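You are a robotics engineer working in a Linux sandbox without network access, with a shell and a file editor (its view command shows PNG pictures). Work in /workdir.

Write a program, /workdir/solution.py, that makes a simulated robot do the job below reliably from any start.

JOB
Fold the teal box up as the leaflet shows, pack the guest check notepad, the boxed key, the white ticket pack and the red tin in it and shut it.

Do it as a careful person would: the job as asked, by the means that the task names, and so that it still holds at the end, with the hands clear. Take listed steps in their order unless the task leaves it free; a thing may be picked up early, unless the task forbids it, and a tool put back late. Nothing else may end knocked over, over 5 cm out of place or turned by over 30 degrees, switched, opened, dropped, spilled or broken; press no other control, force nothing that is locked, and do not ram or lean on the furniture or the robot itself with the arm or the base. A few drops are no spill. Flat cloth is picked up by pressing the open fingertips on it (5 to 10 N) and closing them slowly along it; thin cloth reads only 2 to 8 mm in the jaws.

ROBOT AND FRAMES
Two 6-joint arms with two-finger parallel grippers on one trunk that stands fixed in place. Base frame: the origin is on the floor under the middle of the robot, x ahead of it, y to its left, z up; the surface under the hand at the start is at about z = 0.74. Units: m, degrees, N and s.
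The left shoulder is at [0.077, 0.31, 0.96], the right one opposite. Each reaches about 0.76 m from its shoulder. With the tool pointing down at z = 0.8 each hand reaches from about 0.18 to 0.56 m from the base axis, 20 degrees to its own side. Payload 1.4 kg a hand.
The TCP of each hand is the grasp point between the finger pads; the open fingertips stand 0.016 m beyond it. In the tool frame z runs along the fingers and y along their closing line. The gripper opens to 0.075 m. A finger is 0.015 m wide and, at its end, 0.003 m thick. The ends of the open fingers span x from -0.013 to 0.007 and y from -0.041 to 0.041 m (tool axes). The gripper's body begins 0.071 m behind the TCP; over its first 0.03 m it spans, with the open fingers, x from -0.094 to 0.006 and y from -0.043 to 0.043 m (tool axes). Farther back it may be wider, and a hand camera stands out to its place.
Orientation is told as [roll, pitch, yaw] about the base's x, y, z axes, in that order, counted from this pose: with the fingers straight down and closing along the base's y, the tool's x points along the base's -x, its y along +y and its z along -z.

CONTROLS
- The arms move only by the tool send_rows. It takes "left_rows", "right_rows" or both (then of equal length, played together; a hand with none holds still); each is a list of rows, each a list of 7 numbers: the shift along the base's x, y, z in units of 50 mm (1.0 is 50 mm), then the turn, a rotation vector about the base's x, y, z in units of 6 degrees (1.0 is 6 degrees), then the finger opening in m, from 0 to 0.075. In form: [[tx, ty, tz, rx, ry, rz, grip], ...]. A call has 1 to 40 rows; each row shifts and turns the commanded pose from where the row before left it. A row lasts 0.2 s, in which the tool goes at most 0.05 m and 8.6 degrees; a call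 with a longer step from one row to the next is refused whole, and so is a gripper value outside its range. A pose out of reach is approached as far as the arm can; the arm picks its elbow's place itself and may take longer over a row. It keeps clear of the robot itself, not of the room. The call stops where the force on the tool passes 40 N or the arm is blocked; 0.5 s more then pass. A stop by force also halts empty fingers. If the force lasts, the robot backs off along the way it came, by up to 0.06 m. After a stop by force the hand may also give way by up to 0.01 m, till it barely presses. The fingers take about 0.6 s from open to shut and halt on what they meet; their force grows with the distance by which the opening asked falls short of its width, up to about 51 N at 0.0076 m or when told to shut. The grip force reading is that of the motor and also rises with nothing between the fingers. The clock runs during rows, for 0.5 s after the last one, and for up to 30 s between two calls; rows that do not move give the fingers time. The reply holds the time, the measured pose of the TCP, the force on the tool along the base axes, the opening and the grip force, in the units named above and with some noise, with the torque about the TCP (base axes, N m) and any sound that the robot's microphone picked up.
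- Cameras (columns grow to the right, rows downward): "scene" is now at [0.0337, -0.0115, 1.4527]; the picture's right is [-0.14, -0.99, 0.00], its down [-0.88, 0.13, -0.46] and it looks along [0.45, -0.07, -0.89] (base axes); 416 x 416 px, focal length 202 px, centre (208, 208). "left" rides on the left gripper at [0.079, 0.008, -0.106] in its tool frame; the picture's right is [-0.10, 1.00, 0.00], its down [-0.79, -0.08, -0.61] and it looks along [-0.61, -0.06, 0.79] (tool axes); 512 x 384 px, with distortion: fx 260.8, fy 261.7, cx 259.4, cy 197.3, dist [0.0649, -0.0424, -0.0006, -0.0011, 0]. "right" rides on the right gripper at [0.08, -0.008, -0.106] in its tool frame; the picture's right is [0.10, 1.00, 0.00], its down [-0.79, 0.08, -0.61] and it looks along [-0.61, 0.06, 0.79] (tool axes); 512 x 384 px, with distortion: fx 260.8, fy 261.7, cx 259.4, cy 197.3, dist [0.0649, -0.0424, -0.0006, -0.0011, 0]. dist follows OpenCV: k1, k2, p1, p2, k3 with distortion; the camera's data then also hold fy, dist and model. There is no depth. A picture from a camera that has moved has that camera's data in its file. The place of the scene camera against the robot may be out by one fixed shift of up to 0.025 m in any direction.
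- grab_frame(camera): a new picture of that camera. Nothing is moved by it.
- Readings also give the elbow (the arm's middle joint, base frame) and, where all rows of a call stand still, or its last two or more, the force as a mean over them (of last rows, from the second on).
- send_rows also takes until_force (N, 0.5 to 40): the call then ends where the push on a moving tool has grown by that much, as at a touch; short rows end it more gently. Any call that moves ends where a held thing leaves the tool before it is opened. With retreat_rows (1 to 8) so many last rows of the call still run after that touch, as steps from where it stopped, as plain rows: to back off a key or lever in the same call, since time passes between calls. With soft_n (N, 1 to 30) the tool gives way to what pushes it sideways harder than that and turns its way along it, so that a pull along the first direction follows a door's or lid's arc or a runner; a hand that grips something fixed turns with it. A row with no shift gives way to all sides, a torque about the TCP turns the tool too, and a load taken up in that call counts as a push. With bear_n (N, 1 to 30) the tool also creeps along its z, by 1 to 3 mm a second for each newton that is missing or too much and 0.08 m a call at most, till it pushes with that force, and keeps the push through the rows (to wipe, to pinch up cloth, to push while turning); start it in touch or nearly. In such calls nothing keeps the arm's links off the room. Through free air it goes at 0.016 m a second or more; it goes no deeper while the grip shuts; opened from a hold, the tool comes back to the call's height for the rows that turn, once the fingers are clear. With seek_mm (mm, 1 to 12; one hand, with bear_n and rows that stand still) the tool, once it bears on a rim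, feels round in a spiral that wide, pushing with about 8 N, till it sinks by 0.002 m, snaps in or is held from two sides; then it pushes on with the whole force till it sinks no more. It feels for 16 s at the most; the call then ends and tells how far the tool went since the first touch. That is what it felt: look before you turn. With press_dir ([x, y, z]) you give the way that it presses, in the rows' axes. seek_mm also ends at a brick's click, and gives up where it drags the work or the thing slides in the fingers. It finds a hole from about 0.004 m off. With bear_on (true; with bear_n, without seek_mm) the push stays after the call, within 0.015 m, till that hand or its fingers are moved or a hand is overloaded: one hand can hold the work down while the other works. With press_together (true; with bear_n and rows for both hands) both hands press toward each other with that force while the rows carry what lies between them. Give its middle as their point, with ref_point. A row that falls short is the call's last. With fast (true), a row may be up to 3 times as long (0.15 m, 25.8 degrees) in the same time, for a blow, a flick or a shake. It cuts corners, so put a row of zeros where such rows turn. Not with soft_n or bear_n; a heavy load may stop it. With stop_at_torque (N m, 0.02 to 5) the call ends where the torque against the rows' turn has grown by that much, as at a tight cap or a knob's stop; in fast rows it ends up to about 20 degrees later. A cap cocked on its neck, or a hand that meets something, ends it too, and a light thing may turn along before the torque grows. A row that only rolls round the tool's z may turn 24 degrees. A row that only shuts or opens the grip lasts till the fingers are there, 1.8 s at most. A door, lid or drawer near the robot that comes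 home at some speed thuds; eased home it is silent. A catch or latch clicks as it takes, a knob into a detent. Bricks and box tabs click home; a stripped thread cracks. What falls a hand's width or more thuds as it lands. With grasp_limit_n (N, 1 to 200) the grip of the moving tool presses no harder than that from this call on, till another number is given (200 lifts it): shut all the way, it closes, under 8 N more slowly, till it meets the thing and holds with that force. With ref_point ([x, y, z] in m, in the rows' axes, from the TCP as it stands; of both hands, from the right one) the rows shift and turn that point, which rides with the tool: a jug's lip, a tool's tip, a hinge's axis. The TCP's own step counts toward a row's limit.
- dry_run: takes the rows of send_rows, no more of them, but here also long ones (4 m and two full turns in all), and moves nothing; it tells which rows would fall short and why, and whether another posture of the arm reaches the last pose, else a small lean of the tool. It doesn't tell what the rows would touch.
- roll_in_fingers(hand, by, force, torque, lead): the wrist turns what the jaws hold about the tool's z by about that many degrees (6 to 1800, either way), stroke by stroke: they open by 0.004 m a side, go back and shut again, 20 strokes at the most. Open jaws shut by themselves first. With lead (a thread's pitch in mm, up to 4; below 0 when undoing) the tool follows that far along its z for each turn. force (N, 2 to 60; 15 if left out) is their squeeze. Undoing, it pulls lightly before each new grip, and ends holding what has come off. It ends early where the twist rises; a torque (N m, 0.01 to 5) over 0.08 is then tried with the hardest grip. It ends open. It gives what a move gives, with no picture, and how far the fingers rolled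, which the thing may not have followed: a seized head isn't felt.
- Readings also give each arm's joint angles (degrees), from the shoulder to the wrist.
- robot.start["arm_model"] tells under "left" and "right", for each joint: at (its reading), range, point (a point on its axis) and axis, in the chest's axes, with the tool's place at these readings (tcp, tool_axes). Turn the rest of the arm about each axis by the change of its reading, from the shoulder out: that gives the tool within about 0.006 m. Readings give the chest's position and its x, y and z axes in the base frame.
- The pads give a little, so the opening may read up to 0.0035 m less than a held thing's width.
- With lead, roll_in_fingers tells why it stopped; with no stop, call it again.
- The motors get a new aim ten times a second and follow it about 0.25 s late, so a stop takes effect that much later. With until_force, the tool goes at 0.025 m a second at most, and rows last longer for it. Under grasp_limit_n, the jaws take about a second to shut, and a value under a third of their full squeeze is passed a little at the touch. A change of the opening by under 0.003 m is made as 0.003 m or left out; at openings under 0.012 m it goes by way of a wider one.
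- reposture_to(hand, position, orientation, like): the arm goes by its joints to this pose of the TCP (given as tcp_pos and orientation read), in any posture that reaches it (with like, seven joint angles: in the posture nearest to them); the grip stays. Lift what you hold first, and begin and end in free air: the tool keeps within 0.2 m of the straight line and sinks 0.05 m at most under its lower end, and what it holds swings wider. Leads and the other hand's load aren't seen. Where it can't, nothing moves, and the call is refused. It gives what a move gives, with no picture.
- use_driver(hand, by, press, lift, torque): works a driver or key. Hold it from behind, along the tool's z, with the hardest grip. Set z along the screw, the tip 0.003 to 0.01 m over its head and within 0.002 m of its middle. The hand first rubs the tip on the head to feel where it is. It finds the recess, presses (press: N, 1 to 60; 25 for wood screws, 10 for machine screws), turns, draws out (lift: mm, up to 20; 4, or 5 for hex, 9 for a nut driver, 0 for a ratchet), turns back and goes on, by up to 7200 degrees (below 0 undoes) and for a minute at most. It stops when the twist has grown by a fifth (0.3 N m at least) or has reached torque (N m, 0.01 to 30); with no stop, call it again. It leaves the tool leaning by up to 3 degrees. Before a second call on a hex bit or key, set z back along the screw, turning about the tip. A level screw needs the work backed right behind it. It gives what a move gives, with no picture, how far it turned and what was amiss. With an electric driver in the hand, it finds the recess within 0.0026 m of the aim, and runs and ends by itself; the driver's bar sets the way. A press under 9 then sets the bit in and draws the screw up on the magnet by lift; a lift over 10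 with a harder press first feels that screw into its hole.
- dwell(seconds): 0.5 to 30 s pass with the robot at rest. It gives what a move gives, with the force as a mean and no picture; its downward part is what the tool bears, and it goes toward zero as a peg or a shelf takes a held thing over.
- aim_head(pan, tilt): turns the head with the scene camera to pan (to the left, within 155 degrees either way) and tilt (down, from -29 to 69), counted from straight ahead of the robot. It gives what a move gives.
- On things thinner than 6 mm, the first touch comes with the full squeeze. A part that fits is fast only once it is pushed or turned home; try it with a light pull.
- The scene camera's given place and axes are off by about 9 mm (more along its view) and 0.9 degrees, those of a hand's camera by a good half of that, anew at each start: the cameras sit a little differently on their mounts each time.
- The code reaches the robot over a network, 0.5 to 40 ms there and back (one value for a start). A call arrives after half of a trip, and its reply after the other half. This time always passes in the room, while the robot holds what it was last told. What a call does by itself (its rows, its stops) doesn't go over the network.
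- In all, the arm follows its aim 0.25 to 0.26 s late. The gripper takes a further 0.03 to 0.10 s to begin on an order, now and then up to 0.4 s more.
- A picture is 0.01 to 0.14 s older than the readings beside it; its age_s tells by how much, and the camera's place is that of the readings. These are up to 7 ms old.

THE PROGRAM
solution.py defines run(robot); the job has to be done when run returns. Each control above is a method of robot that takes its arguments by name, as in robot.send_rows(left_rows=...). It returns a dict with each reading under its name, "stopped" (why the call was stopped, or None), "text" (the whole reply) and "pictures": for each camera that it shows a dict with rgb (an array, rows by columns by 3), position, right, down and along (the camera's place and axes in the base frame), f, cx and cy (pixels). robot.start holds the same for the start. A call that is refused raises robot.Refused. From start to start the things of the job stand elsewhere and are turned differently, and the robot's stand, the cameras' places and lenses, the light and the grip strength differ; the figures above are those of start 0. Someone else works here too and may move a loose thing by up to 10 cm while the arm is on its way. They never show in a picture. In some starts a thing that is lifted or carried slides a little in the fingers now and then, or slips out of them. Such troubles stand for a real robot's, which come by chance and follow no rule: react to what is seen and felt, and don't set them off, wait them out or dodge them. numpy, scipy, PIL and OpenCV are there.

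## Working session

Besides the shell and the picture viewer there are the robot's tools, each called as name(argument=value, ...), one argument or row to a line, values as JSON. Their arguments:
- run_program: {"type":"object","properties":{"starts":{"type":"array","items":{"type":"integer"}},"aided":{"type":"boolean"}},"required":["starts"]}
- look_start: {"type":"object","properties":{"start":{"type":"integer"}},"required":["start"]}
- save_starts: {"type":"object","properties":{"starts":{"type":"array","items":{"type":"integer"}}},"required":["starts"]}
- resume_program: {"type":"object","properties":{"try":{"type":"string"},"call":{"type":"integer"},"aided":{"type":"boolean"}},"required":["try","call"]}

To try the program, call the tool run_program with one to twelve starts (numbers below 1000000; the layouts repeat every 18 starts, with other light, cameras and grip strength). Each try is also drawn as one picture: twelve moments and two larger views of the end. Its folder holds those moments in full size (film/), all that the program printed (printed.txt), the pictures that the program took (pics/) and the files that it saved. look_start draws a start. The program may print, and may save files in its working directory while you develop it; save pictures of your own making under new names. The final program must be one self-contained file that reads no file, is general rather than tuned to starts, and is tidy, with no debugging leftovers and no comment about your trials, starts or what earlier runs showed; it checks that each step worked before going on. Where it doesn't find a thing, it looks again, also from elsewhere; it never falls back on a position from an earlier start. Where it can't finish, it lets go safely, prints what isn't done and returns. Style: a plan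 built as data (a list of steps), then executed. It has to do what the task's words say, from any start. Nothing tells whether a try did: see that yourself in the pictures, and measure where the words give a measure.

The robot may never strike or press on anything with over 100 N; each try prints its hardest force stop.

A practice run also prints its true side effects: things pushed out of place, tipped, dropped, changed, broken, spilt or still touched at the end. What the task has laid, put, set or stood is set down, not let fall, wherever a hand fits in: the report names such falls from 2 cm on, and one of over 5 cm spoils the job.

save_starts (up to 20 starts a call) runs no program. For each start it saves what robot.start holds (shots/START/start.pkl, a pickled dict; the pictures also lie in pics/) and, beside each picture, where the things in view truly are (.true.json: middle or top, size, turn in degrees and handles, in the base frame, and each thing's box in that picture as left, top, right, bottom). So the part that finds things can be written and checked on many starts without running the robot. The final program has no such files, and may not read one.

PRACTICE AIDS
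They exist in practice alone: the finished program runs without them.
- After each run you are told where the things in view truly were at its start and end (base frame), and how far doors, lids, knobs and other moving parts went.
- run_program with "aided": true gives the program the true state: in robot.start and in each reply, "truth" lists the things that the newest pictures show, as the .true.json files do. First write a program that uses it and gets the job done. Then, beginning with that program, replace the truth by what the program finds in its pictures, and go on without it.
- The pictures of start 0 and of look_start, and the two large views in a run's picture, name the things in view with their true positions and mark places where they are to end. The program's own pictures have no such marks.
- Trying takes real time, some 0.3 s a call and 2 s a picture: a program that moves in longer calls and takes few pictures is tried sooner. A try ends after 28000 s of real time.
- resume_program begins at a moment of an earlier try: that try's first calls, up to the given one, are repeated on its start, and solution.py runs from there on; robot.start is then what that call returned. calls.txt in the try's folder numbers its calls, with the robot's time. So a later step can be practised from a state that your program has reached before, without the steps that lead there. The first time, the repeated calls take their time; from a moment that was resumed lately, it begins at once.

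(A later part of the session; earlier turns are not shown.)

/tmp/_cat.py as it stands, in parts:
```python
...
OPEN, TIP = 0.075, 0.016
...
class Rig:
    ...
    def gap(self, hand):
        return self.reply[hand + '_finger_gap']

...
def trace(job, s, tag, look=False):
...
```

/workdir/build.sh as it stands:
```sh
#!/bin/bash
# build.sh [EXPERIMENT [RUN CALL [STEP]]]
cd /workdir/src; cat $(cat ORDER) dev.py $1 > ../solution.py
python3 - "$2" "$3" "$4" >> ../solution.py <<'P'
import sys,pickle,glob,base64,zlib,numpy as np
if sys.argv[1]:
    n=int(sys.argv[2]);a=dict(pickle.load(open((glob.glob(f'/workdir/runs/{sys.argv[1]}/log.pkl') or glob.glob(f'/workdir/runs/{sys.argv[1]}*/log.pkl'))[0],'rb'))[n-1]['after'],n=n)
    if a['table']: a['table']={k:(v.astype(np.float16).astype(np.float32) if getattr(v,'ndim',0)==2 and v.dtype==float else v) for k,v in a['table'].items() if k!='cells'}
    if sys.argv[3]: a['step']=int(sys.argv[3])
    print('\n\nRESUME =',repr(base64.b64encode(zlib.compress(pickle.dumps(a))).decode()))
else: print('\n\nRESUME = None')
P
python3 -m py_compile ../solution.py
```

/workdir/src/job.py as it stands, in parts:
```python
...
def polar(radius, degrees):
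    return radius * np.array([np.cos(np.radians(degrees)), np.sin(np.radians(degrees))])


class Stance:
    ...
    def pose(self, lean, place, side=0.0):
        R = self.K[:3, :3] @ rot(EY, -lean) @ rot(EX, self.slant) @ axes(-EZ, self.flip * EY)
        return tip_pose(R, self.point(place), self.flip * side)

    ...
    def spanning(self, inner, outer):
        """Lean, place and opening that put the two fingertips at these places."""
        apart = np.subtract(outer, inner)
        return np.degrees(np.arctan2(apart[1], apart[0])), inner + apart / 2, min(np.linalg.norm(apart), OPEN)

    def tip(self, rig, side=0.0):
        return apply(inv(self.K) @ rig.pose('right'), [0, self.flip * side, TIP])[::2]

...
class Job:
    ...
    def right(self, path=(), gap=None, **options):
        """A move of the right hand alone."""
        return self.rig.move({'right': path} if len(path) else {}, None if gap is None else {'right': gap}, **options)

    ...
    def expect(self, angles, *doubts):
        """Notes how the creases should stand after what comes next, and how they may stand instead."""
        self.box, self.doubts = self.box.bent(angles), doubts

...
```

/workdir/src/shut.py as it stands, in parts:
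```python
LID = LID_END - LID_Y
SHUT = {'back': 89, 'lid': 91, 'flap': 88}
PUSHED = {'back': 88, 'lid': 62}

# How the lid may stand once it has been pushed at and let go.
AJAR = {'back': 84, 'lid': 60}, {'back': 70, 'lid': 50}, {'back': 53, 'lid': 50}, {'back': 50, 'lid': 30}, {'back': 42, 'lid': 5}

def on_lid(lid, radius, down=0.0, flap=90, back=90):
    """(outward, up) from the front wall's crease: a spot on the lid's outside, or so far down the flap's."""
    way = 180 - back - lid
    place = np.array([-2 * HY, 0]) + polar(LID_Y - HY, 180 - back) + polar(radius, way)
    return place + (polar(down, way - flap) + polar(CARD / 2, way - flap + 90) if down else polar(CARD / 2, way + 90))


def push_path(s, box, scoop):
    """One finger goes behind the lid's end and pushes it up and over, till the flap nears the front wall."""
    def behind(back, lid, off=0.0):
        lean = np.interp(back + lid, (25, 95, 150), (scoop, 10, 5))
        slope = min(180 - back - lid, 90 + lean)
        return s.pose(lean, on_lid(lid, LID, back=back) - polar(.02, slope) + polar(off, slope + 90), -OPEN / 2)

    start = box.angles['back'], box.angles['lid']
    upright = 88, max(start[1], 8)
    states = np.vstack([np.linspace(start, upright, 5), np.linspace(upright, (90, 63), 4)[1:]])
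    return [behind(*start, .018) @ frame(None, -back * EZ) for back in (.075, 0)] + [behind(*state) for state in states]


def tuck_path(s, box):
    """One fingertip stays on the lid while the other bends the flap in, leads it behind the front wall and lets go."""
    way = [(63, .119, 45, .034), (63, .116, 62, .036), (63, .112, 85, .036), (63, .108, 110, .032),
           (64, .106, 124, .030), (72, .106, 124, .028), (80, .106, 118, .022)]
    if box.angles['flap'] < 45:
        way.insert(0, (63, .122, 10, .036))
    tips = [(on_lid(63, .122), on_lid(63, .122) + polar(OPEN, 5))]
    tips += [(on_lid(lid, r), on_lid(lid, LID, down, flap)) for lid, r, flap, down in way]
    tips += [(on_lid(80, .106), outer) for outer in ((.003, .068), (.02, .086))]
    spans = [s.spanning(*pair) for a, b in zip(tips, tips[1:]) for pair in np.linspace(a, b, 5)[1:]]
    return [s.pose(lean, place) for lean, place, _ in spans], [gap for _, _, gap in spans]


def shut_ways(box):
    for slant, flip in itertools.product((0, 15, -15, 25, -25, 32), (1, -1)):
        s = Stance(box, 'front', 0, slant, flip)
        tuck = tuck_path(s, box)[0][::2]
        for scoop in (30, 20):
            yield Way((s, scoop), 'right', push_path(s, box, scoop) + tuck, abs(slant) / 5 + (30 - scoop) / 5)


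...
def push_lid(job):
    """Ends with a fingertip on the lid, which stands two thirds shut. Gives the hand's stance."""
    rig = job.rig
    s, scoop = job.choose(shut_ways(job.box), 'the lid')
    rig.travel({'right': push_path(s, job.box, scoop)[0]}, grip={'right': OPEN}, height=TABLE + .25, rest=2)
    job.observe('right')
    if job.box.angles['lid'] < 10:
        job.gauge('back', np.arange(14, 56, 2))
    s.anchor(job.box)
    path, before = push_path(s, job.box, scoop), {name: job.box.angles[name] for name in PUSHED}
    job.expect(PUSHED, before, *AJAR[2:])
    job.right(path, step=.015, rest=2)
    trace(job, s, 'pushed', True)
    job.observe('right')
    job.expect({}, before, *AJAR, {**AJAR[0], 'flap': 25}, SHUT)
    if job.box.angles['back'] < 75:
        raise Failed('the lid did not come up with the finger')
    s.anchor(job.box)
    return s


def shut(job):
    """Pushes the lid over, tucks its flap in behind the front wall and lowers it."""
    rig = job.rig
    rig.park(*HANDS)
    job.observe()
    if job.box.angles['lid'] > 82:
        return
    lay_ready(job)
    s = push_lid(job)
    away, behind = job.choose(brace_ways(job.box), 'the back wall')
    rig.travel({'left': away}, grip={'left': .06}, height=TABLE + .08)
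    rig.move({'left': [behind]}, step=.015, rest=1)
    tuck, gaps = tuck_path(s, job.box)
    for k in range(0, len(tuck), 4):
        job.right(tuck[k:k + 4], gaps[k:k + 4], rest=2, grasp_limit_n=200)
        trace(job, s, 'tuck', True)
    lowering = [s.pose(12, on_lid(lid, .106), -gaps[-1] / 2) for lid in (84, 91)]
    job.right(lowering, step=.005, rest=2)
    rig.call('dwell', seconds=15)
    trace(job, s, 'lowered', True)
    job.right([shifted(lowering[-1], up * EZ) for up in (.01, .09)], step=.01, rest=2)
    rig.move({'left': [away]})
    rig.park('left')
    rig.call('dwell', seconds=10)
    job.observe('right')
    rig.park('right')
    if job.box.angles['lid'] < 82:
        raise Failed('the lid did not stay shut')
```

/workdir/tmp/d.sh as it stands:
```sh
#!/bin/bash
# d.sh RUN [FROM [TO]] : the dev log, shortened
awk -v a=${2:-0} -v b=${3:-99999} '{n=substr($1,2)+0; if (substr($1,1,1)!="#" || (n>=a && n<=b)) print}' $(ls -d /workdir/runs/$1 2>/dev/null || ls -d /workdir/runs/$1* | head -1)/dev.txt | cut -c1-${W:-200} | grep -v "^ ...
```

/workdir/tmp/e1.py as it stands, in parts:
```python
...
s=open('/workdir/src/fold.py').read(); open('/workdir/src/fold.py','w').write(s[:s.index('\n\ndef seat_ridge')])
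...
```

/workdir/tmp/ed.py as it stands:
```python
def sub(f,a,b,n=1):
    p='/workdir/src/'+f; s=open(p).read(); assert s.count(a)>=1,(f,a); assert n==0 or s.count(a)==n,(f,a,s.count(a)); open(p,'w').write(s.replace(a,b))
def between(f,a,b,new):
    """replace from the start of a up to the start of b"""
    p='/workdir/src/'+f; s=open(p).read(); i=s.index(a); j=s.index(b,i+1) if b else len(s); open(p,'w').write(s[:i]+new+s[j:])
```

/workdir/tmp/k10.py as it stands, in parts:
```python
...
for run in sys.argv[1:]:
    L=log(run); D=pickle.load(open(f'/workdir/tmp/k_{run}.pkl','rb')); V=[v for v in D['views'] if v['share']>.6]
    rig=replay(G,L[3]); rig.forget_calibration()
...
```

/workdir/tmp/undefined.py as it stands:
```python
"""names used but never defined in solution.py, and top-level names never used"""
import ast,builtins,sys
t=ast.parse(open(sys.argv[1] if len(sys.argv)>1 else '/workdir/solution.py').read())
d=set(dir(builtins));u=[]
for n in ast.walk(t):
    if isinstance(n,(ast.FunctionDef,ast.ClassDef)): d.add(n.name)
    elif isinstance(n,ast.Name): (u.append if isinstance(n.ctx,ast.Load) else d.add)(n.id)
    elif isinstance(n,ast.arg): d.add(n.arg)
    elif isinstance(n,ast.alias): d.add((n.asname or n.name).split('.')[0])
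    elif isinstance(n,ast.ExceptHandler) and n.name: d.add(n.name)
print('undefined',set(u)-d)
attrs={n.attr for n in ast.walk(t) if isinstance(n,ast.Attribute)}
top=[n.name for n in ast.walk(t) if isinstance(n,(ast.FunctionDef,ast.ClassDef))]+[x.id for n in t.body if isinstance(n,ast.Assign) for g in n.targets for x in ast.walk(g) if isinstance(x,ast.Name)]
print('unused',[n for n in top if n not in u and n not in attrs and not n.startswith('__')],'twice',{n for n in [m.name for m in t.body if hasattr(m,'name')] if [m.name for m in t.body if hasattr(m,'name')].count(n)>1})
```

```bash
cd /workdir; W=170 tmp/d.sh 071_start25 844 1000; cat tmp/ed.py; cat tmp/show.py | head -30
```

```text
#844   see (0.436,-0.344,33) shares [0.7]  err [  6 -15   2] flap:61>59/50 wing-:80>81/90
#845   see (0.437,-0.345,33) shares [0.64]  err [  7 -17   2] flap:61>60/50 wing-:80>80/90
#845  choose the lid right front along 0.000 slant 25 flip -1 cost 5.0 room 99 merit 7.0
#848   see right (0.436,-0.340,37) shares [0.49]  err [  8 -12   6] flap:61>61/50 wing-:80>81/90
#850    front pushed [-35 120  39 128] lean 6.4 gap 74.9 0.2 F [-1 -1  1] 0.02 lid:67 wing-:90 (0.423,-0.334,31)
#852   see right (0.425,-0.324,34) shares [0.64, 0.64, 0.27, 0.21, 0.28] [76, 76, -3, -18, -7] err [7 8 3] back:88>86/86 lid:62>67/67 wing-:80>83/90
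#852  choose the back wall left  cost 0.0 room 99 merit 12.0
#856    front tuck [-25 121  28 125] lean 4.1 gap 53.3 0.2 F [ 1 -1  1] 0.00 flap:90 wing-:90 (0.423,-0.326,34)
#858    front tuck [-26 117  27 112] lean -5.3 gap 53.3 0.0 F [ 1 -1  1] -0.03 flap:99 wing-:90 (0.423,-0.326,34)
#860    front tuck [-29 115  19 101] lean -15.4 gap 50.2 0.0 F [2 0 2] -0.04 flap:110 wing-:90 (0.423,-0.326,34)
#862    front tuck [-33 111   3  97] lean -21.4 gap 38.5 0.0 F [ 0 -1  2] -0.06 flap:122 wing-:90 (0.422,-0.325,34)
#864    front tuck [-35 109  -5  96] lean -23.0 gap 32.5 0.2 F [2 0 1] -0.04 flap:126 wing-:90 (0.422,-0.325,34)
#866    front tuck [-40  94 -11  78] lean -29.1 gap 32.5 0.1 F [ 1 -1  2] -0.01 flap:131 wing-:90 (0.422,-0.325,34)
#868    front tuck [-38  77  -9  63] lean -27.2 gap 32.5 0.1 F [2 1 1] 0.02 flap:124 wing-:90 (0.422,-0.325,34)
#870    front tuck [-25  83  23  79] lean -4.5 gap 47.8 0.1 F [5 0 2] 0.21 flap:108 wing-:90 (0.422,-0.324,34)
#872    front tuck [-13  93  50 111] lean 16.1 gap 65.3 0.0 F [ 3 -1  3] 0.26 flap:87 wing-:90 (0.422,-0.317,34)
#875    front lowered [ -5  79  56 100] lean 19.5 gap 65.3 0.0 F [5 0 2] 0.18 lid:68 flap:80 wing-:90 (0.422,-0.310,34)
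#881   see right (0.423,-0.321,34) shares [0.53, 0.53, 0.39, 0.48, 0.6, 0.59, 0.28, 0.36, 0.43] [30, 30, 17, 43, 113, 102, 7, 16, 33] err [1 4 0] back:88>49/50 lid:62>51/
#882 FAILED the lid did not stay shut
#883   see (0.423,-0.323,35) shares [0.61]  err [1 2 1] wing-:80>79/90
#884   see (0.423,-0.323,36) shares [0.6]  err [0 2 2] wing-:80>79/90
#884  choose the lid right front along 0.000 slant 25 flip -1 cost 5.0 room 99 merit 7.0
#887   see right (0.423,-0.324,34) shares [0.55]  err [-1  2  0] wing-:80>79/90
#889    front pushed [-50 129  25 133] lean 3.3 gap 74.9 1.1 F [-2 -1  3] 0.16 back:60 lid:56 flap:80 wing-:90 (0.479,-0.395,34)
#891   see right (0.468,-0.364,33) shares [0.32, 0.15, 0.16, 0.13, 0.11] [10, -40, -39, -45, -71] err [ 8 32 -1] back:88>88/60 lid:62>63/56 flap:70>70/80 wing-:80>80/90
#891   see right (0.481,-0.390,36) shares [0.46, 0.23, 0.23, 0.23, 0.17] [24, -17, -13, -12, -50] err [4 3 2] back:88>91/60 lid:62>62/56 flap:70>71/80 wing-:80>82/90
#891  choose the back wall left  cost 0.3 room 99 merit -126.5
#891 FAILED no hand gets at the back wall
#895   see (0.479,-0.395,36) shares [0.47, 0.6, 0.58, 0.61, 0.59, 0.56, 0.19, 0.42, 0.34] [32, 54, 58, 58, 55, 55, -15, 28, 17] err [ 0 -1  2] back:88>59/52 lid:62>39/54 
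#896   see (0.480,-0.395,36) shares [0.59, 0.56, 0.63, 0.69, 0.57, 0.59, 0.21, 0.41, 0.35, 0.55] [60, 54, 34, 63, 54, 59, -8, 28, 16, 30] err [ 0 -1  2] back:59>61/52 lid
#896  arrange lay_ready (0.480,-0.395,36) worth -126.4 best 12.0 (0.450,-0.340,20) gain 137.6
#896  slide right side- along 0.000 slant 0 flip -1 cost 0.0 room 99 (0.480,-0.395,36) -> (0.450,-0.340,20)
#899   see right (0.484,-0.402,33) shares [0.42, 0.36, 0.47, 0.38, 0.37, 0.22, 0.11, 0.35, 0.25, 0.42] [33, 42, 19, 14, 44, -3, -46, 15, 0, 12] err [ 1 -9 -1] back:59>50/
#899   see right (0.484,-0.402,33) shares [0.42, 0.36, 0.47, 0.38, 0.37, 0.22, 0.11, 0.35, 0.25, 0.42] [33, 42, 19, 14, 44, -3, -46, 15, 0, 12] err [ 1 -9 -1] back:59>50/
#899 FAILED the box does not look as it should
#899 STOPPED the box does not look as it should
#899 END t=1465 None
def sub(f,a,b,n=1):
    p='/workdir/src/'+f; s=open(p).read(); assert s.count(a)>=1,(f,a); assert n==0 or s.count(a)==n,(f,a,s.count(a)); open(p,'w').write(s.replace(a,b))
def between(f,a,b,new):
    """replace from the start of a up to the start of b"""
    p='/workdir/src/'+f; s=open(p).read(); i=s.index(a); j=s.index(b,i+1) if b else len(s); open(p,'w').write(s[:i]+new+s[j:])
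import sys; sys.path.insert(0,'tmp')
from lib import *
import cv2,numpy as np
L=log(sys.argv[1]); sc=float(sys.argv[2]); ims=[]
for a in sys.argv[3:]:
    r=L[int(a)-1]; im=np.ascontiguousarray(list(r['pictures'].values())[0]['rgb'])
    im=cv2.resize(im,None,fx=sc,fy=sc,interpolation=cv2.INTER_AREA if sc<1 else cv2.INTER_CUBIC); cv2.putText(im,a,(3,14),0,.5,(255,0,255),2); ims.append(im)
sheet(ims,min(len(ims),max(1,int(1560//(512*sc)))))
```

```bash
cd /workdir; cp -r src old/src10; cat > tmp/e.py <<'E'
import sys; sys.path.insert(0,'/workdir/tmp')
from ed import *
between('shut.py','def tuck_path','def shut_ways','''def pinching(lid, radius, flap, down):
    """The two fingertips' places: one on the lid, the other on the flap."""
    return np.array([on_lid(lid, radius), on_lid(lid, LID, down, flap)])


def tuck_tips(box, bend=TUCKED):
    """Ways for the fingertips: the outer one bends the flap in, both lead it behind the front wall, and the outer one lets go."""
    start = on_lid(HALF, .122)
    bending = [(HALF, .122, 10, .036)] * int(box.angles['flap'] < 45) + [(HALF, .119, 45, .036), (HALF, .116, 65, .037), (HALF, .113, 85, .037)]
    bending += [(HALF, .11, 100, .036)] + [(HALF, .108, bend, .035)] * 2
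    leading = [(65, .108, bend, .033), (72, .107, bend, .028), (78, .106, bend - 7, .02)]
    return ([np.array([start, start + polar(OPEN, 5)])] + [pinching(*state) for state in bending], [pinching(*state) for state in leading],
            [np.array([on_lid(80, .106), outer]) for outer in ((.003, .068), (.02, .086))])


''')
sub('shut.py',"tuck = tuck_path(s, box)[0][::2]","tuck = [s.pose(*s.spanning(*tips)[:2]) for way in tuck_tips(box) for tips in way]")
sub('shut.py',"PUSHED = {'back': 88, 'lid': 62}","HALF, TUCKED = 57, 110\nPUSHED = {'back': 88, 'lid': HALF}")
sub('shut.py',"np.linspace(upright, (90, 63), 4)","np.linspace(upright, (90, HALF), 4)")
sub('shut.py','def shut(job):','''def follow(job, s, way, lag):
    """Takes the fingertips along a way, making up for what the flap's spring holds the soft arm back. Gives that lag."""
    for a, b in zip(way, way[1:]):
        spans = [s.spanning(*tips) for tips in np.linspace(a, b, 4)[1:]]
        job.right([s.pose(lean, place + lag) for lean, place, _ in spans], [gap for _, _, gap in spans], rest=1, grasp_limit_n=200)
        miss = b[1] - s.tip(job.rig, job.rig.gap('right') / 2)
        trace(job, s, f'tuck {(1000 * miss).round()} {(1000 * lag).round()}', True)
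        lag = np.clip(lag + .8 * miss, (-.016, -.006), .004)
    return lag


def tuck(job, s):
    """Gets the flap behind the front wall. If its edge lands on the wall, it is lifted and bent farther."""
    bending, leading, leaving = tuck_tips(job.box)
    lag = follow(job, s, bending, np.zeros(2))
    for bend in (TUCKED + 6, TUCKED + 12, None):
        lag = follow(job, s, bending[-1:] + leading, lag)
        if s.tip(job.rig, job.rig.gap('right') / 2)[1] < leading[-1][1, 1] + .007 or not bend:
            break
        last = leading[-1]
        bending, leading, _ = tuck_tips(job.box, bend)
        lag = follow(job, s, [last] + bending[-2:], lag)
    spans = [s.spanning(*tips) for tips in leaving]
    job.right([s.pose(lean, place) for lean, place, _ in spans], [gap for _, _, gap in spans], step=.006, rest=1)
    trace(job, s, 'left', True)


def shut(job):''')
between('shut.py',"    tuck, gaps = tuck_path","    job.right(lowering","""    job.expect(AJAR[0], *AJAR[1:], {**AJAR[0], 'flap': 25}, SHUT)
    tuck(job, s)
    lowering = [s.pose(12, on_lid(lid, .106), -rig.gap('right') / 2) for lid in (84, 91)]
""")
sub('shut.py',"AJAR = {'back': 84, 'lid': 60},","AJAR = {'back': 84, 'lid': 60, 'flap': 53},")
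sub('shut.py',"    job.expect({}, before, *AJAR, {**AJAR[0], 'flap': 25}, SHUT)\n","    job.expect({}, before, *AJAR)\n")
E
python3 tmp/e.py; ./build.sh "" 071_start33 779 16; python3 tmp/undefined.py; sed -n 770,790p runs/071_start33/calls.txt | cut -c1-100
```

```text
undefined set()
unused ['run', 'run'] twice {'run'}
770 1232.3 s grab_frame
771 1232.3 s grab_frame
772 1233.9 s send_rows
773 1234.8 s send_rows
774 1236.6 s send_rows
775 1237.5 s send_rows
776 1239.2 s send_rows
777 1239.2 s grab_frame
778 1242.6 s send_rows
779 1242.6 s grab_frame
780 1248.2 s send_rows
781 1248.2 s grab_frame
782 1248.2 s grab_frame
783 1256.2 s send_rows
784 1256.2 s grab_frame
785 1256.3 s grab_frame
786 1256.3 s grab_frame
787 1264.5 s send_rows
788 1265.8 s send_rows
789 1267.5 s send_rows
790 1267.5 s grab_frame
```

resume_program(
  try="071_start33",
  call=779,
  aided=true,
)

```text
start 33: the program ran to its end; ended at 1322 s after 40 calls; force stops 3, the hardest at 40 N; side effects: none; picture: runs/072_start33/film.png
truly, at the start (base frame, m): teal box middle [0.387, -0.188, 0.741], turned -18.0 degrees; guest check notepad middle [0.439, 0.121, 0.75], turned -90.0 degrees; teal box inside top [0.387, -0.186, 0.742], turned -18.0 degrees; boxed key middle [0.315, 0.125, 0.748], turned 63.0 degrees; white ticket pack middle [0.612, 0.144, 0.748], turned 91.0 degrees; red tin middle [0.598, 0.233, 0.748], turned 119.0 degrees; teal box left lid wing middle [0.338, 0.044, 0.741], turned to 0.0 degrees (shut 90.0, open 0.0); teal box back wall middle [0.419, -0.09, 0.741], turned to -0.0 degrees (shut 90.0, open 0.0); teal box left side middle [0.265, -0.147, 0.741], turned to 0.0 degrees (shut 90.0, open 0.0); teal box front wall middle [0.355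, -0.285, 0.741], turned to -0.0 degrees (shut 90.0, open 0.0); teal box left back ear middle [0.297, -0.051, 0.741], turned to 0.0 degrees (shut 90.0, open 0.0); teal box left front ear middle [0.233, -0.244, 0.741], turned to 0.0 degrees (shut 90.0, open 0.0); teal box wall top middle [0.346, -0.313, 0.741], turned to -0.0 degrees (shut 90.0, open 0.0); teal box right side middle [0.509, -0.228, 0.741], turned to -0.0 degrees (shut 90.0, open 0.0); teal box lid flap middle [0.479, 0.093, 0.741], turned to -0.0 degrees (shut 90.0, open 0.0); teal box lid middle [0.449, 0.003, 0.741], turned to -0.0 degrees (shut 90.0, open 0.0)
truly, at the end (base frame, m): teal box middle [0.429, -0.293, 0.741], turned 30.0 degrees; guest check notepad middle [0.412, -0.265, 0.75], turned 120.0 degrees; teal box inside top [0.429, -0.292, 0.742], turned 30.0 degrees; boxed key middle [0.443, -0.313, 0.75], turned -149.0 degrees; white ticket pack middle [0.445, -0.312, 0.766], turned -60.0 degrees; teal box left lid wing middle [0.345, -0.34, 0.773], turned to 92.9 degrees (shut 90.0, open 0.0); teal box left side middle [0.342, -0.344, 0.769], turned to 89.4 degrees (shut 90.0, open 0.0); short divider middle [0.316, -0.625, 0.755], turned -90.0 degrees; teal box left back ear middle [0.331, -0.267, 0.769], turned to 89.5 degrees (shut 90.0, open 0.0); short divider middle [0.35, -0.625, 0.755], turned -90.0 degrees; teal box wall top middle [0.466, -0.356, 0.796], turned to 86.6 degrees (shut 90.0, open 0.0); teal box lid middle [0.427, -0.288, 0.795], turned to 93.2 degrees (shut 90.0, open 0.0); divider rest middle [0.35, -0.625, 0.746], turned -90.0 degrees; long divider middle [0.384, -0.625, 0.755], turned -90.0 degrees; teal box lid flap middle [0.463, -0.35, 0.77], turned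 to 86.7 degrees (shut 90.0, open 0.0); teal box inner wall middle [0.465, -0.353, 0.769], turned to 92.6 degrees (shut 90.0, open 0.0)
truly, parts that move: teal box left lid wing turns from 90 (shut) to 0 (open) degrees: 0 at the start, 0 to 156.7 on the way, 92.9 at the end; teal box back wall turns from 90 (shut) to 0 (open) degrees: -0 at the start, -1.3 to 90.4 on the way, 87.9 at the end; teal box left side turns from 90 (shut) to 0 (open) degrees: 0 at the start, 0 to 145.6 on the way, 89.4 at the end; teal box front wall turns from 90 (shut) to 0 (open) degrees: -0 at the start, -0.2 to 90.5 on the way, 89.5 at the end; teal box left back ear turns from 90 (shut) to 0 (open) degrees: 0 at the start, -17.7 to 153.1 on the way, 89.5 at the end; teal box left front ear turns from 90 (shut) to 0 (open) degrees: 0 at the start, -17.8 to 152.2 on the way, 89.6 at the end; teal box wall top turns from 90 (shut) to 0 (open) degrees: -0 at the start, -0.4 to 89.2 on the way, 86.6 at the end; teal box right side turns from 90 (shut) to 0 (open) degrees: -0 at the start, -0 to 146.4 on the way, 89.4 at the end
done 819
```

```bash
cd /workdir; W=190 tmp/d.sh 072_start33; ./build.sh "" 071_start25 806 16
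```

```text
#779 STEP 16 shut the lid t=1243
#780   see (0.428,-0.295,30) shares [0.53]  err [-2  0  0] wing-:85>86/93
#780  choose the lid right front along 0.000 slant 15 flip -1 cost 3.0 room 99 merit 9.0
#783   see right (0.429,-0.295,30) shares [0.62]  err [-2  0  0] wing-:85>85/93
#783   gauge back 24 score 6 true 25
#785    front pushed [-51 126  23 132] lean 4.7 gap 74.9 0.0 F [-1 -1  0] 0.03 wing-:93 (0.430,-0.294,30)
#787   see right (0.430,-0.294,31) shares [0.61, 0.16, 0.2, 0.2, 0.17] [79, -79, -30, -32, -47] err [0 0 1] back:88>90/90 lid:57>56/56 wing-:85>86/93
#787  choose the back wall left  cost 0.0 room 99 merit 12.0
#791    front tuck [-2. -0.] [0. 0.] [-47 121   8 126] lean 5.2 gap 55.1 0.0 F [1 1 0] 0.03 back:90 flap:61 wing-:93 (0.430,-0.294,30)
#793    front tuck [-0. -3.] [-2. -0.] [-53 122   2 117] lean -5.2 gap 55.1 0.0 F [0 0 0] -0.03 back:90 flap:63 wing-:93 (0.430,-0.294,30)
#795    front tuck [-3.  0.] [-2. -2.] [-54 117  -3 104] lean -14.8 gap 52.0 0.5 F [-1 -4 -1] -0.04 back:90 flap:77 wing-:93 (0.430,-0.294,30)
#797    front tuck [-3. -1.] [-4. -2.] [-54 116 -12 101] lean -19.4 gap 45.0 0.3 F [-2 -1  0] -0.07 back:89 flap:88 wing-:93 (0.430,-0.294,30)
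#799    front tuck [-1. -1.] [-7. -3.] [-57 114 -20  99] lean -21.5 gap 39.5 0.5 F [ 0 -1  1] -0.10 flap:99 wing-:93 (0.430,-0.294,30)
#801    front tuck [-1. -1.] [-8. -4.] [-57 114 -20  99] lean -21.6 gap 39.5 1.2 F [ 2 -1  1] -0.06 flap:99 wing-:93 (0.430,-0.294,30)
#803    front tuck [-0.  0.] [-9. -4.] [-52 100 -16  82] lean -27.1 gap 39.5 1.1 F [0 0 2] -0.05 lid:72 flap:99 wing-:93 (0.430,-0.294,30)
#805    front tuck [0. 0.] [-9. -4.] [-47  87 -14  71] lean -26.8 gap 36.9 1.3 F [2 0 2] -0.03 lid:78 flap:98 wing-:93 (0.430,-0.293,30)
#807    front tuck [3. 2.] [-9. -4.] [-47  75 -12  63] lean -19.9 gap 36.4 0.4 F [-2 -2  0] -0.02 lid:84 flap:93 wing-:93 (0.429,-0.293,30)
#809    front left [-45  72  19  83] lean 9.6 gap 65.5 0.2 F [1 0 0] 0.02 lid:86 flap:92 wing-:93 (0.430,-0.293,30)
#812    front lowered [-42  58  22  71] lean 12.0 gap 65.5 0.0 F [0 0 1] 0.04 lid:93 flap:87 wing-:93 (0.429,-0.293,30)
#818   see right (0.429,-0.295,30) shares [0.31, 0.33, 0.31, 0.31, 0.28, 0.31, 0.49] [4, 20, 8, 14, 1, 6, 70] err [-1 -2  0] back:84>90/88 lid:60>90/93 flap:53>88/87 wing-:85>85/93
#819 END t=1322 3, the hardest at 40 N
```

resume_program(
  try="071_start25",
  call=806,
  aided=true,
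)

```text
start 25: the program ran to its end; ended at 1355 s after 40 calls; force stops 0; side effects: none; picture: runs/073_start25/film.png
truly, at the start (base frame, m): teal box middle [0.447, -0.277, 0.741], turned -9.0 degrees; guest check notepad middle [0.469, 0.109, 0.748], turned 116.0 degrees; teal box inside top [0.448, -0.275, 0.742], turned -9.0 degrees; boxed key middle [0.339, 0.009, 0.75], turned 90.0 degrees; white ticket pack middle [0.712, 0.138, 0.748], turned 96.0 degrees; red tin middle [0.598, 0.155, 0.748], turned -18.0 degrees; teal box left back ear middle [0.337, -0.156, 0.741], turned to 0.0 degrees (shut 90.0, open 0.0); teal box left side middle [0.32, -0.256, 0.741], turned to -0.0 degrees (shut 90.0, open 0.0); teal box left lid wing middle [0.362, -0.056, 0.741], turned to -0.0 degrees (shut 90.0, open 0.0); teal box back wall middle [0.463, -0.176, 0.741], turned to 0.0 degrees (shut 90.0, open 0.0); teal box lid middle [0.479, -0.078, 0.741], turned to -0.0 degrees (shut 90.0, open 0.0); teal box left front ear middle [0.305, -0.357, 0.741], turned to 0.0 degrees (shut 90.0, open 0.0); teal box lid flap middle [0.494, 0.015, 0.741], turned to 0.0 degrees (shut 90.0, open 0.0); teal box front wall middle [0.431, -0.378, 0.741], turned to -0.0 degrees (shut 90.0, open 0.0); teal box right back ear middle [0.59, -0.196, 0.741], turned to 0.0 degrees (shut 90.0, open 0.0); teal box right lid wing middle [0.597, -0.093, 0.741], turned to 0.0 degrees (shut 90.0, open 0.0)
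truly, at the end (base frame, m): guest check notepad middle [0.402, -0.31, 0.75], turned 121.0 degrees; boxed key middle [0.439, -0.355, 0.75], turned -149.0 degrees; teal box left lid wing middle [0.339, -0.383, 0.774], turned to 90.4 degrees (shut 90.0, open 0.0); teal box left side middle [0.336, -0.386, 0.769], turned to 89.4 degrees (shut 90.0, open 0.0); teal box lid middle [0.42, -0.33, 0.796], turned to 92.4 degrees (shut 90.0, open 0.0); teal box wall top middle [0.46, -0.397, 0.796], turned to 88.5 degrees (shut 90.0, open 0.0); teal box lid flap middle [0.457, -0.391, 0.772], turned to 87.5 degrees (shut 90.0, open 0.0); teal box inner wall middle [0.459, -0.394, 0.769], turned to 90.8 degrees (shut 90.0, open 0.0); teal box front wall middle [0.461, -0.399, 0.769], turned to 89.5 degrees (shut 90.0, open 0.0); teal box back wall middle [0.384, -0.27, 0.769], turned to 87.8 degrees (shut 90.0, open 0.0); teal box right lid wing middle [0.505, -0.283, 0.774], turned to 91.7 degrees (shut 90.0, open 0.0); short divider middle [0.366, -0.725, 0.755], turned -90.0 degrees; teal box right side middle [0.51, -0.283, 0.769], turned to 89.3 degrees (shut 90.0, open 0.0); short divider middle [0.4, -0.725, 0.755], turned -90.0 degrees; divider rest middle [0.4, -0.725, 0.746], turned -90.0 degrees; long divider middle [0.434, -0.725, 0.755], turned -90.0 degrees
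truly, parts that move: teal box left back ear turns from 90 (shut) to 0 (open) degrees: 0 at the start, -10.2 to 152.3 on the way, 88.7 at the end; teal box left side turns from 90 (shut) to 0 (open) degrees: -0 at the start, -0 to 143.3 on the way, 89.4 at the end; teal box left lid wing turns from 90 (shut) to 0 (open) degrees: -0 at the start, -0 to 152.5 on the way, 90.4 at the end; teal box back wall turns from 90 (shut) to 0 (open) degrees: 0 at the start, -1.5 to 90.4 on the way, 87.8 at the end; teal box lid turns from 90 (shut) to 0 (open) degrees: -0 at the start, -1.1 to 92.4 on the way, 92.4 at the end; teal box left front ear turns from 90 (shut) to 0 (open) degrees: 0 at the start, -10.3 to 153 on the way, 89.6 at the end; teal box lid flap turns from 90 (shut) to 0 (open) degrees: 0 at the start, 0 to 105.4 on the way, 87.5 at the end; teal box front wall turns from 90 (shut) to 0 (open) degrees: -0 at the start, -0.3 to 90.6 on the way, 89.5 at the end
done 846
```

```bash
cd /workdir; W=190 tmp/d.sh 073_start25
```

```text
#806 STEP 16 shut the lid t=1273
#807   see (0.424,-0.335,31) shares [0.65]  err [ 0 -1  0] wing-:80>80/90
#807  choose the lid right front along 0.000 slant 25 flip -1 cost 5.0 room 99 merit 7.0
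#810   see right (0.424,-0.336,31) shares [0.79]  err [ 0 -2  0] wing-:80>80/90
#810   gauge back 26 score 13 true 28
#812    front pushed [-52 127  22 133] lean 4.8 gap 74.9 0.2 F [-2 -1  1] 0.02 wing-:90 (0.423,-0.334,31)
#814   see right (0.425,-0.333,31) shares [0.65, 0.2, 0.21, 0.23, 0.21] [81, -70, -16, -8, -29] err [2 0 0] back:88>90/90 lid:57>57/56 wing-:80>83/90
#814  choose the back wall left  cost 0.0 room 99 merit 12.0
#818    front tuck [-2. -5.] [0. 0.] [-48 126   7 131] lean 5.4 gap 55.4 0.1 F [0 0 0] -0.00 back:90 flap:61 wing-:90 (0.423,-0.334,31)
#820    front tuck [-1. -2.] [-1. -4.] [-52 121   3 116] lean -5.5 gap 55.4 0.0 F [-3 -2  0] -0.03 back:90 flap:62 wing-:90 (0.423,-0.334,31)
#822    front tuck [-3. -1.] [-2. -6.] [-52 117  -4 105] lean -14.4 gap 49.4 0.1 F [-1 -1  1] -0.03 back:90 flap:79 wing-:90 (0.423,-0.335,31)
#824    front tuck [-4. -1.] [-4. -6.] [-55 116 -11 101] lean -19.0 gap 46.5 0.1 F [-1 -1  1] -0.07 back:90 flap:92 wing-:90 (0.423,-0.335,31)
#826    front tuck [-3. -1.] [-8. -6.] [-56 114 -18 100] lean -20.6 gap 40.8 0.6 F [0 0 0] -0.06 back:88 flap:99 wing-:90 (0.423,-0.335,31)
#828    front tuck [-3.  1.] [-10.  -6.] [-56 112 -18  98] lean -20.5 gap 40.8 0.9 F [2 0 1] -0.08 back:88 lid:64 flap:100 wing-:90 (0.423,-0.335,31)
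#830    front tuck [ 1. -0.] [-13.  -5.] [-54 101 -17  83] lean -26.3 gap 40.8 0.7 F [ 0 -1  2] -0.05 lid:72 flap:104 wing-:90 (0.423,-0.335,31)
#832    front tuck [ 2. -5.] [-12.  -5.] [-51  93 -16  76] lean -26.4 gap 38.2 1.0 F [2 1 2] 0.02 lid:76 flap:105 wing-:90 (0.423,-0.335,31)
#834    front tuck [ 3. -0.] [-10.  -6.] [-48  78 -12  65] lean -19.4 gap 38.2 1.5 F [2 1 1] 0.09 lid:84 flap:94 wing-:90 (0.423,-0.335,31)
#836    front left [-45  78  21  89] lean 9.6 gap 66.3 0.1 F [ 1 -1  1] 0.02 lid:84 flap:93 wing-:90 (0.423,-0.335,31)
#839    front lowered [-42  60  23  74] lean 11.8 gap 66.3 0.1 F [0 0 1] 0.03 lid:92 flap:88 wing-:90 (0.423,-0.335,31)
#845   see right (0.425,-0.335,31) shares [0.35, 0.38, 0.38, 0.38, 0.32, 0.32, 0.62] [15, 29, 32, 36, 20, 4, 95] err [ 2 -1  0] back:84>90/88 lid:60>90/92 flap:53>88/88 wing-:80>81/90
#846 END t=1355 None
```

```bash
cd /workdir; python3 - <<'E'
import sys; sys.path.insert(0,'/workdir/tmp')
from ed import *
sub('shut.py',"HALF, TUCKED = 57, 110","HALF, TUCKED = 57, 117")
sub('shut.py',"[(HALF, .11, 100, .036)]","[(HALF, .11, 102, .036)]")
E
W=175 tmp/d.sh 071_start27 | grep -vE "planted|pry|climbed|held|pinned|swept" | tail -50; cat tmp/lib2.py; cat tmp/x.py
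```

```text
#173  choose the side+ right side+ along 0.020 slant 0 flip -1 cost 0.6 room 30 merit 9.8
#176   see right (0.453,-0.317,21) shares [0.78]  err [-2  1  0] 
#176   gauge side+ 80 score 20 true 78
#176 STEP 5 loosen the inner wall t=273
#176  arrange loosen_inner_wall (0.453,-0.317,21) worth 7.0 best 12.0 (0.455,-0.320,20) gain 5.0
#176  slide right side- along 0.000 slant 0 flip -1 cost 0.0 room 99 (0.453,-0.317,21) -> (0.455,-0.320,20)
#179   see right (0.452,-0.319,21) shares [0.74]  err [-3 -1  0] 
#186   see right (0.456,-0.318,21) shares [0.76]  err [-3  0  0] 
#186  arrange loosen_inner_wall (0.456,-0.318,21) worth 12.0 best 12.0 (0.455,-0.320,20) gain -0.0
#186  choose the inner right inner along -0.034 slant 0 flip -1 cost 1.0 room 27 merit 10.2
#189   see right (0.456,-0.319,21) shares [0.7]  err [-2 -1  0] 
#200  choose the inner right inner along -0.034 slant 0 flip -1 cost 1.0 room 27 merit 10.1
#203   see right (0.457,-0.317,21) shares [0.73, 0.73] [211, 211] err [-2 -1  0] inner:13>9/10
#219   see right (0.450,-0.306,20) shares [0.69]  err [-2 -1 -1] 
#219 STEP 6 turn in the ears t=333
#219  arrange fold_ears (0.450,-0.306,20) worth -159.3 best -135.6 (0.425,-0.340,-5) gain 22.9
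#221   spot boxed key scene (0.396,0.098,90) 1.56 true (0.399,0.097,91) z 0.740
#222   see (0.450,-0.305,21) shares [0.78]  err [-2  0  0] 
#222  slide right side- along 0.000 slant 0 flip -1 cost 0.0 room 99 (0.450,-0.305,21) -> (0.425,-0.340,-5)
#225   see right (0.450,-0.306,20) shares [0.75]  err [-2 -1 -1] 
#233   see right (0.428,-0.339,-4) shares [0.81]  err [-2 -2  0] 
#233  arrange fold_ears (0.428,-0.339,-4) worth -136.8 best -135.6 (0.425,-0.340,-5) gain 1.2
#233  choose the lid left  cost 0.0 room 99 merit 12.0
#236  choose the front ear+ right 1 cost 0.0 room 99 merit -139.1
#236 FAILED no hand gets at the front ear+
#243   see (0.427,-0.337,-4) shares [0.83]  err [-2 -2  0] 
#243  arrange fold_ears (0.427,-0.337,-4) worth -136.4 best -135.6 (0.425,-0.340,-5) gain 0.8
#243  choose the lid left  cost 0.0 room 99 merit 12.0
#246  choose the front ear+ right 1 cost 0.0 room 99 merit -138.7
#246 FAILED no hand gets at the front ear+
#250   see (0.426,-0.336,-4) shares [0.83]  err [-2 -2  0] 
#250  arrange fold_ears (0.426,-0.336,-4) worth -140.8 best -135.6 (0.425,-0.340,-5) gain 5.1
#250  slide right side- along 0.000 slant 0 flip 1 cost 0.0 room 99 (0.426,-0.336,-4) -> (0.425,-0.340,-5)
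#253   see right (0.426,-0.335,-4) shares [0.78]  err [-2 -1  0] 
#260   see right (0.430,-0.338,-4) shares [0.8]  err [ 0 -1  0] 
#260  arrange fold_ears (0.430,-0.338,-4) worth -137.4 best -135.6 (0.425,-0.340,-5) gain 1.7
#260  choose the lid left  cost 0.0 room 99 merit 12.0
#263  choose the front ear+ right 1 cost 0.0 room 99 merit -140.0
#263 FAILED no hand gets at the front ear+
#270   see (0.428,-0.337,-4) shares [0.84]  err [-2 -1  0] 
#270  arrange fold_ears (0.428,-0.337,-4) worth -141.7 best -135.6 (0.425,-0.340,-5) gain 6.0
#270  slide right side- along 0.000 slant 0 flip 1 cost 0.0 room 99 (0.428,-0.337,-4) -> (0.425,-0.340,-5)
#273   see right (0.428,-0.336,-4) shares [0.8]  err [-2  0  0] 
#282   see right (0.429,-0.339,-4) shares [0.8]  err [-2 -2  0] 
#282  arrange fold_ears (0.429,-0.339,-4) worth -137.3 best -135.6 (0.425,-0.340,-5) gain 1.7
#282  choose the lid left  cost 0.0 room 99 merit 12.0
#285  choose the front ear+ right 1 cost 0.0 room 99 merit -139.9
#285 FAILED no hand gets at the front ear+
#285 STOPPED no hand gets at the front ear+
#285 END t=462 None
import sys,os; sys.path.insert(0,'/workdir/tmp')
from lib import *
import numpy as np
os.chdir('/tmp'); G=load(*CORE,'dev.py'); os.chdir('/workdir'); globals().update(G)
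g=G['Job'].__init__.__globals__; g['OUT']=sys.stdout
def job_at(run,n,L=None):
    r=(L or log(run))[n-1]
    class R:
        start=r;Refused=KeyError
        def grab_frame(s,camera): return r
    job=Job(R()); restore(job,r['after']); return job
def worth_map(job,*needs,yaws=range(-30,61,15)):
    origin=inv(job.box.T); needs=[[w for w in n if w.room>0] for n in needs]
    xs=np.arange(.28,.56,.02); ys=np.arange(-.46,-.15,.04)
    print('     '+' | '.join(f'yaw {y:<4d}'.ljust(3*len(ys)-1) for y in yaws))
    for x in xs[::-1]:
        row=[]
        for yaw in yaws:
            P=np.array([level(x,y,yaw) for y in ys]); m=np.min([np.max([job.merit(w,P@origin) for w in n],0) for n in needs],0)
            row.append(' '.join(' .' if v<-50 else f'{max(v,-9):2.0f}' for v in m))
        print(f'{x:.2f} '+' | '.join(row))
from lib2 import *
import time
job=job_at('068_start25',842); t=time.time()
worth_map(job,pack_ways(job.box,KEY),shut_ways(job.box),brace_ways(job.box),yaws=range(-15,46,15)); print(time.time()-t, job.rig.table.front)
```

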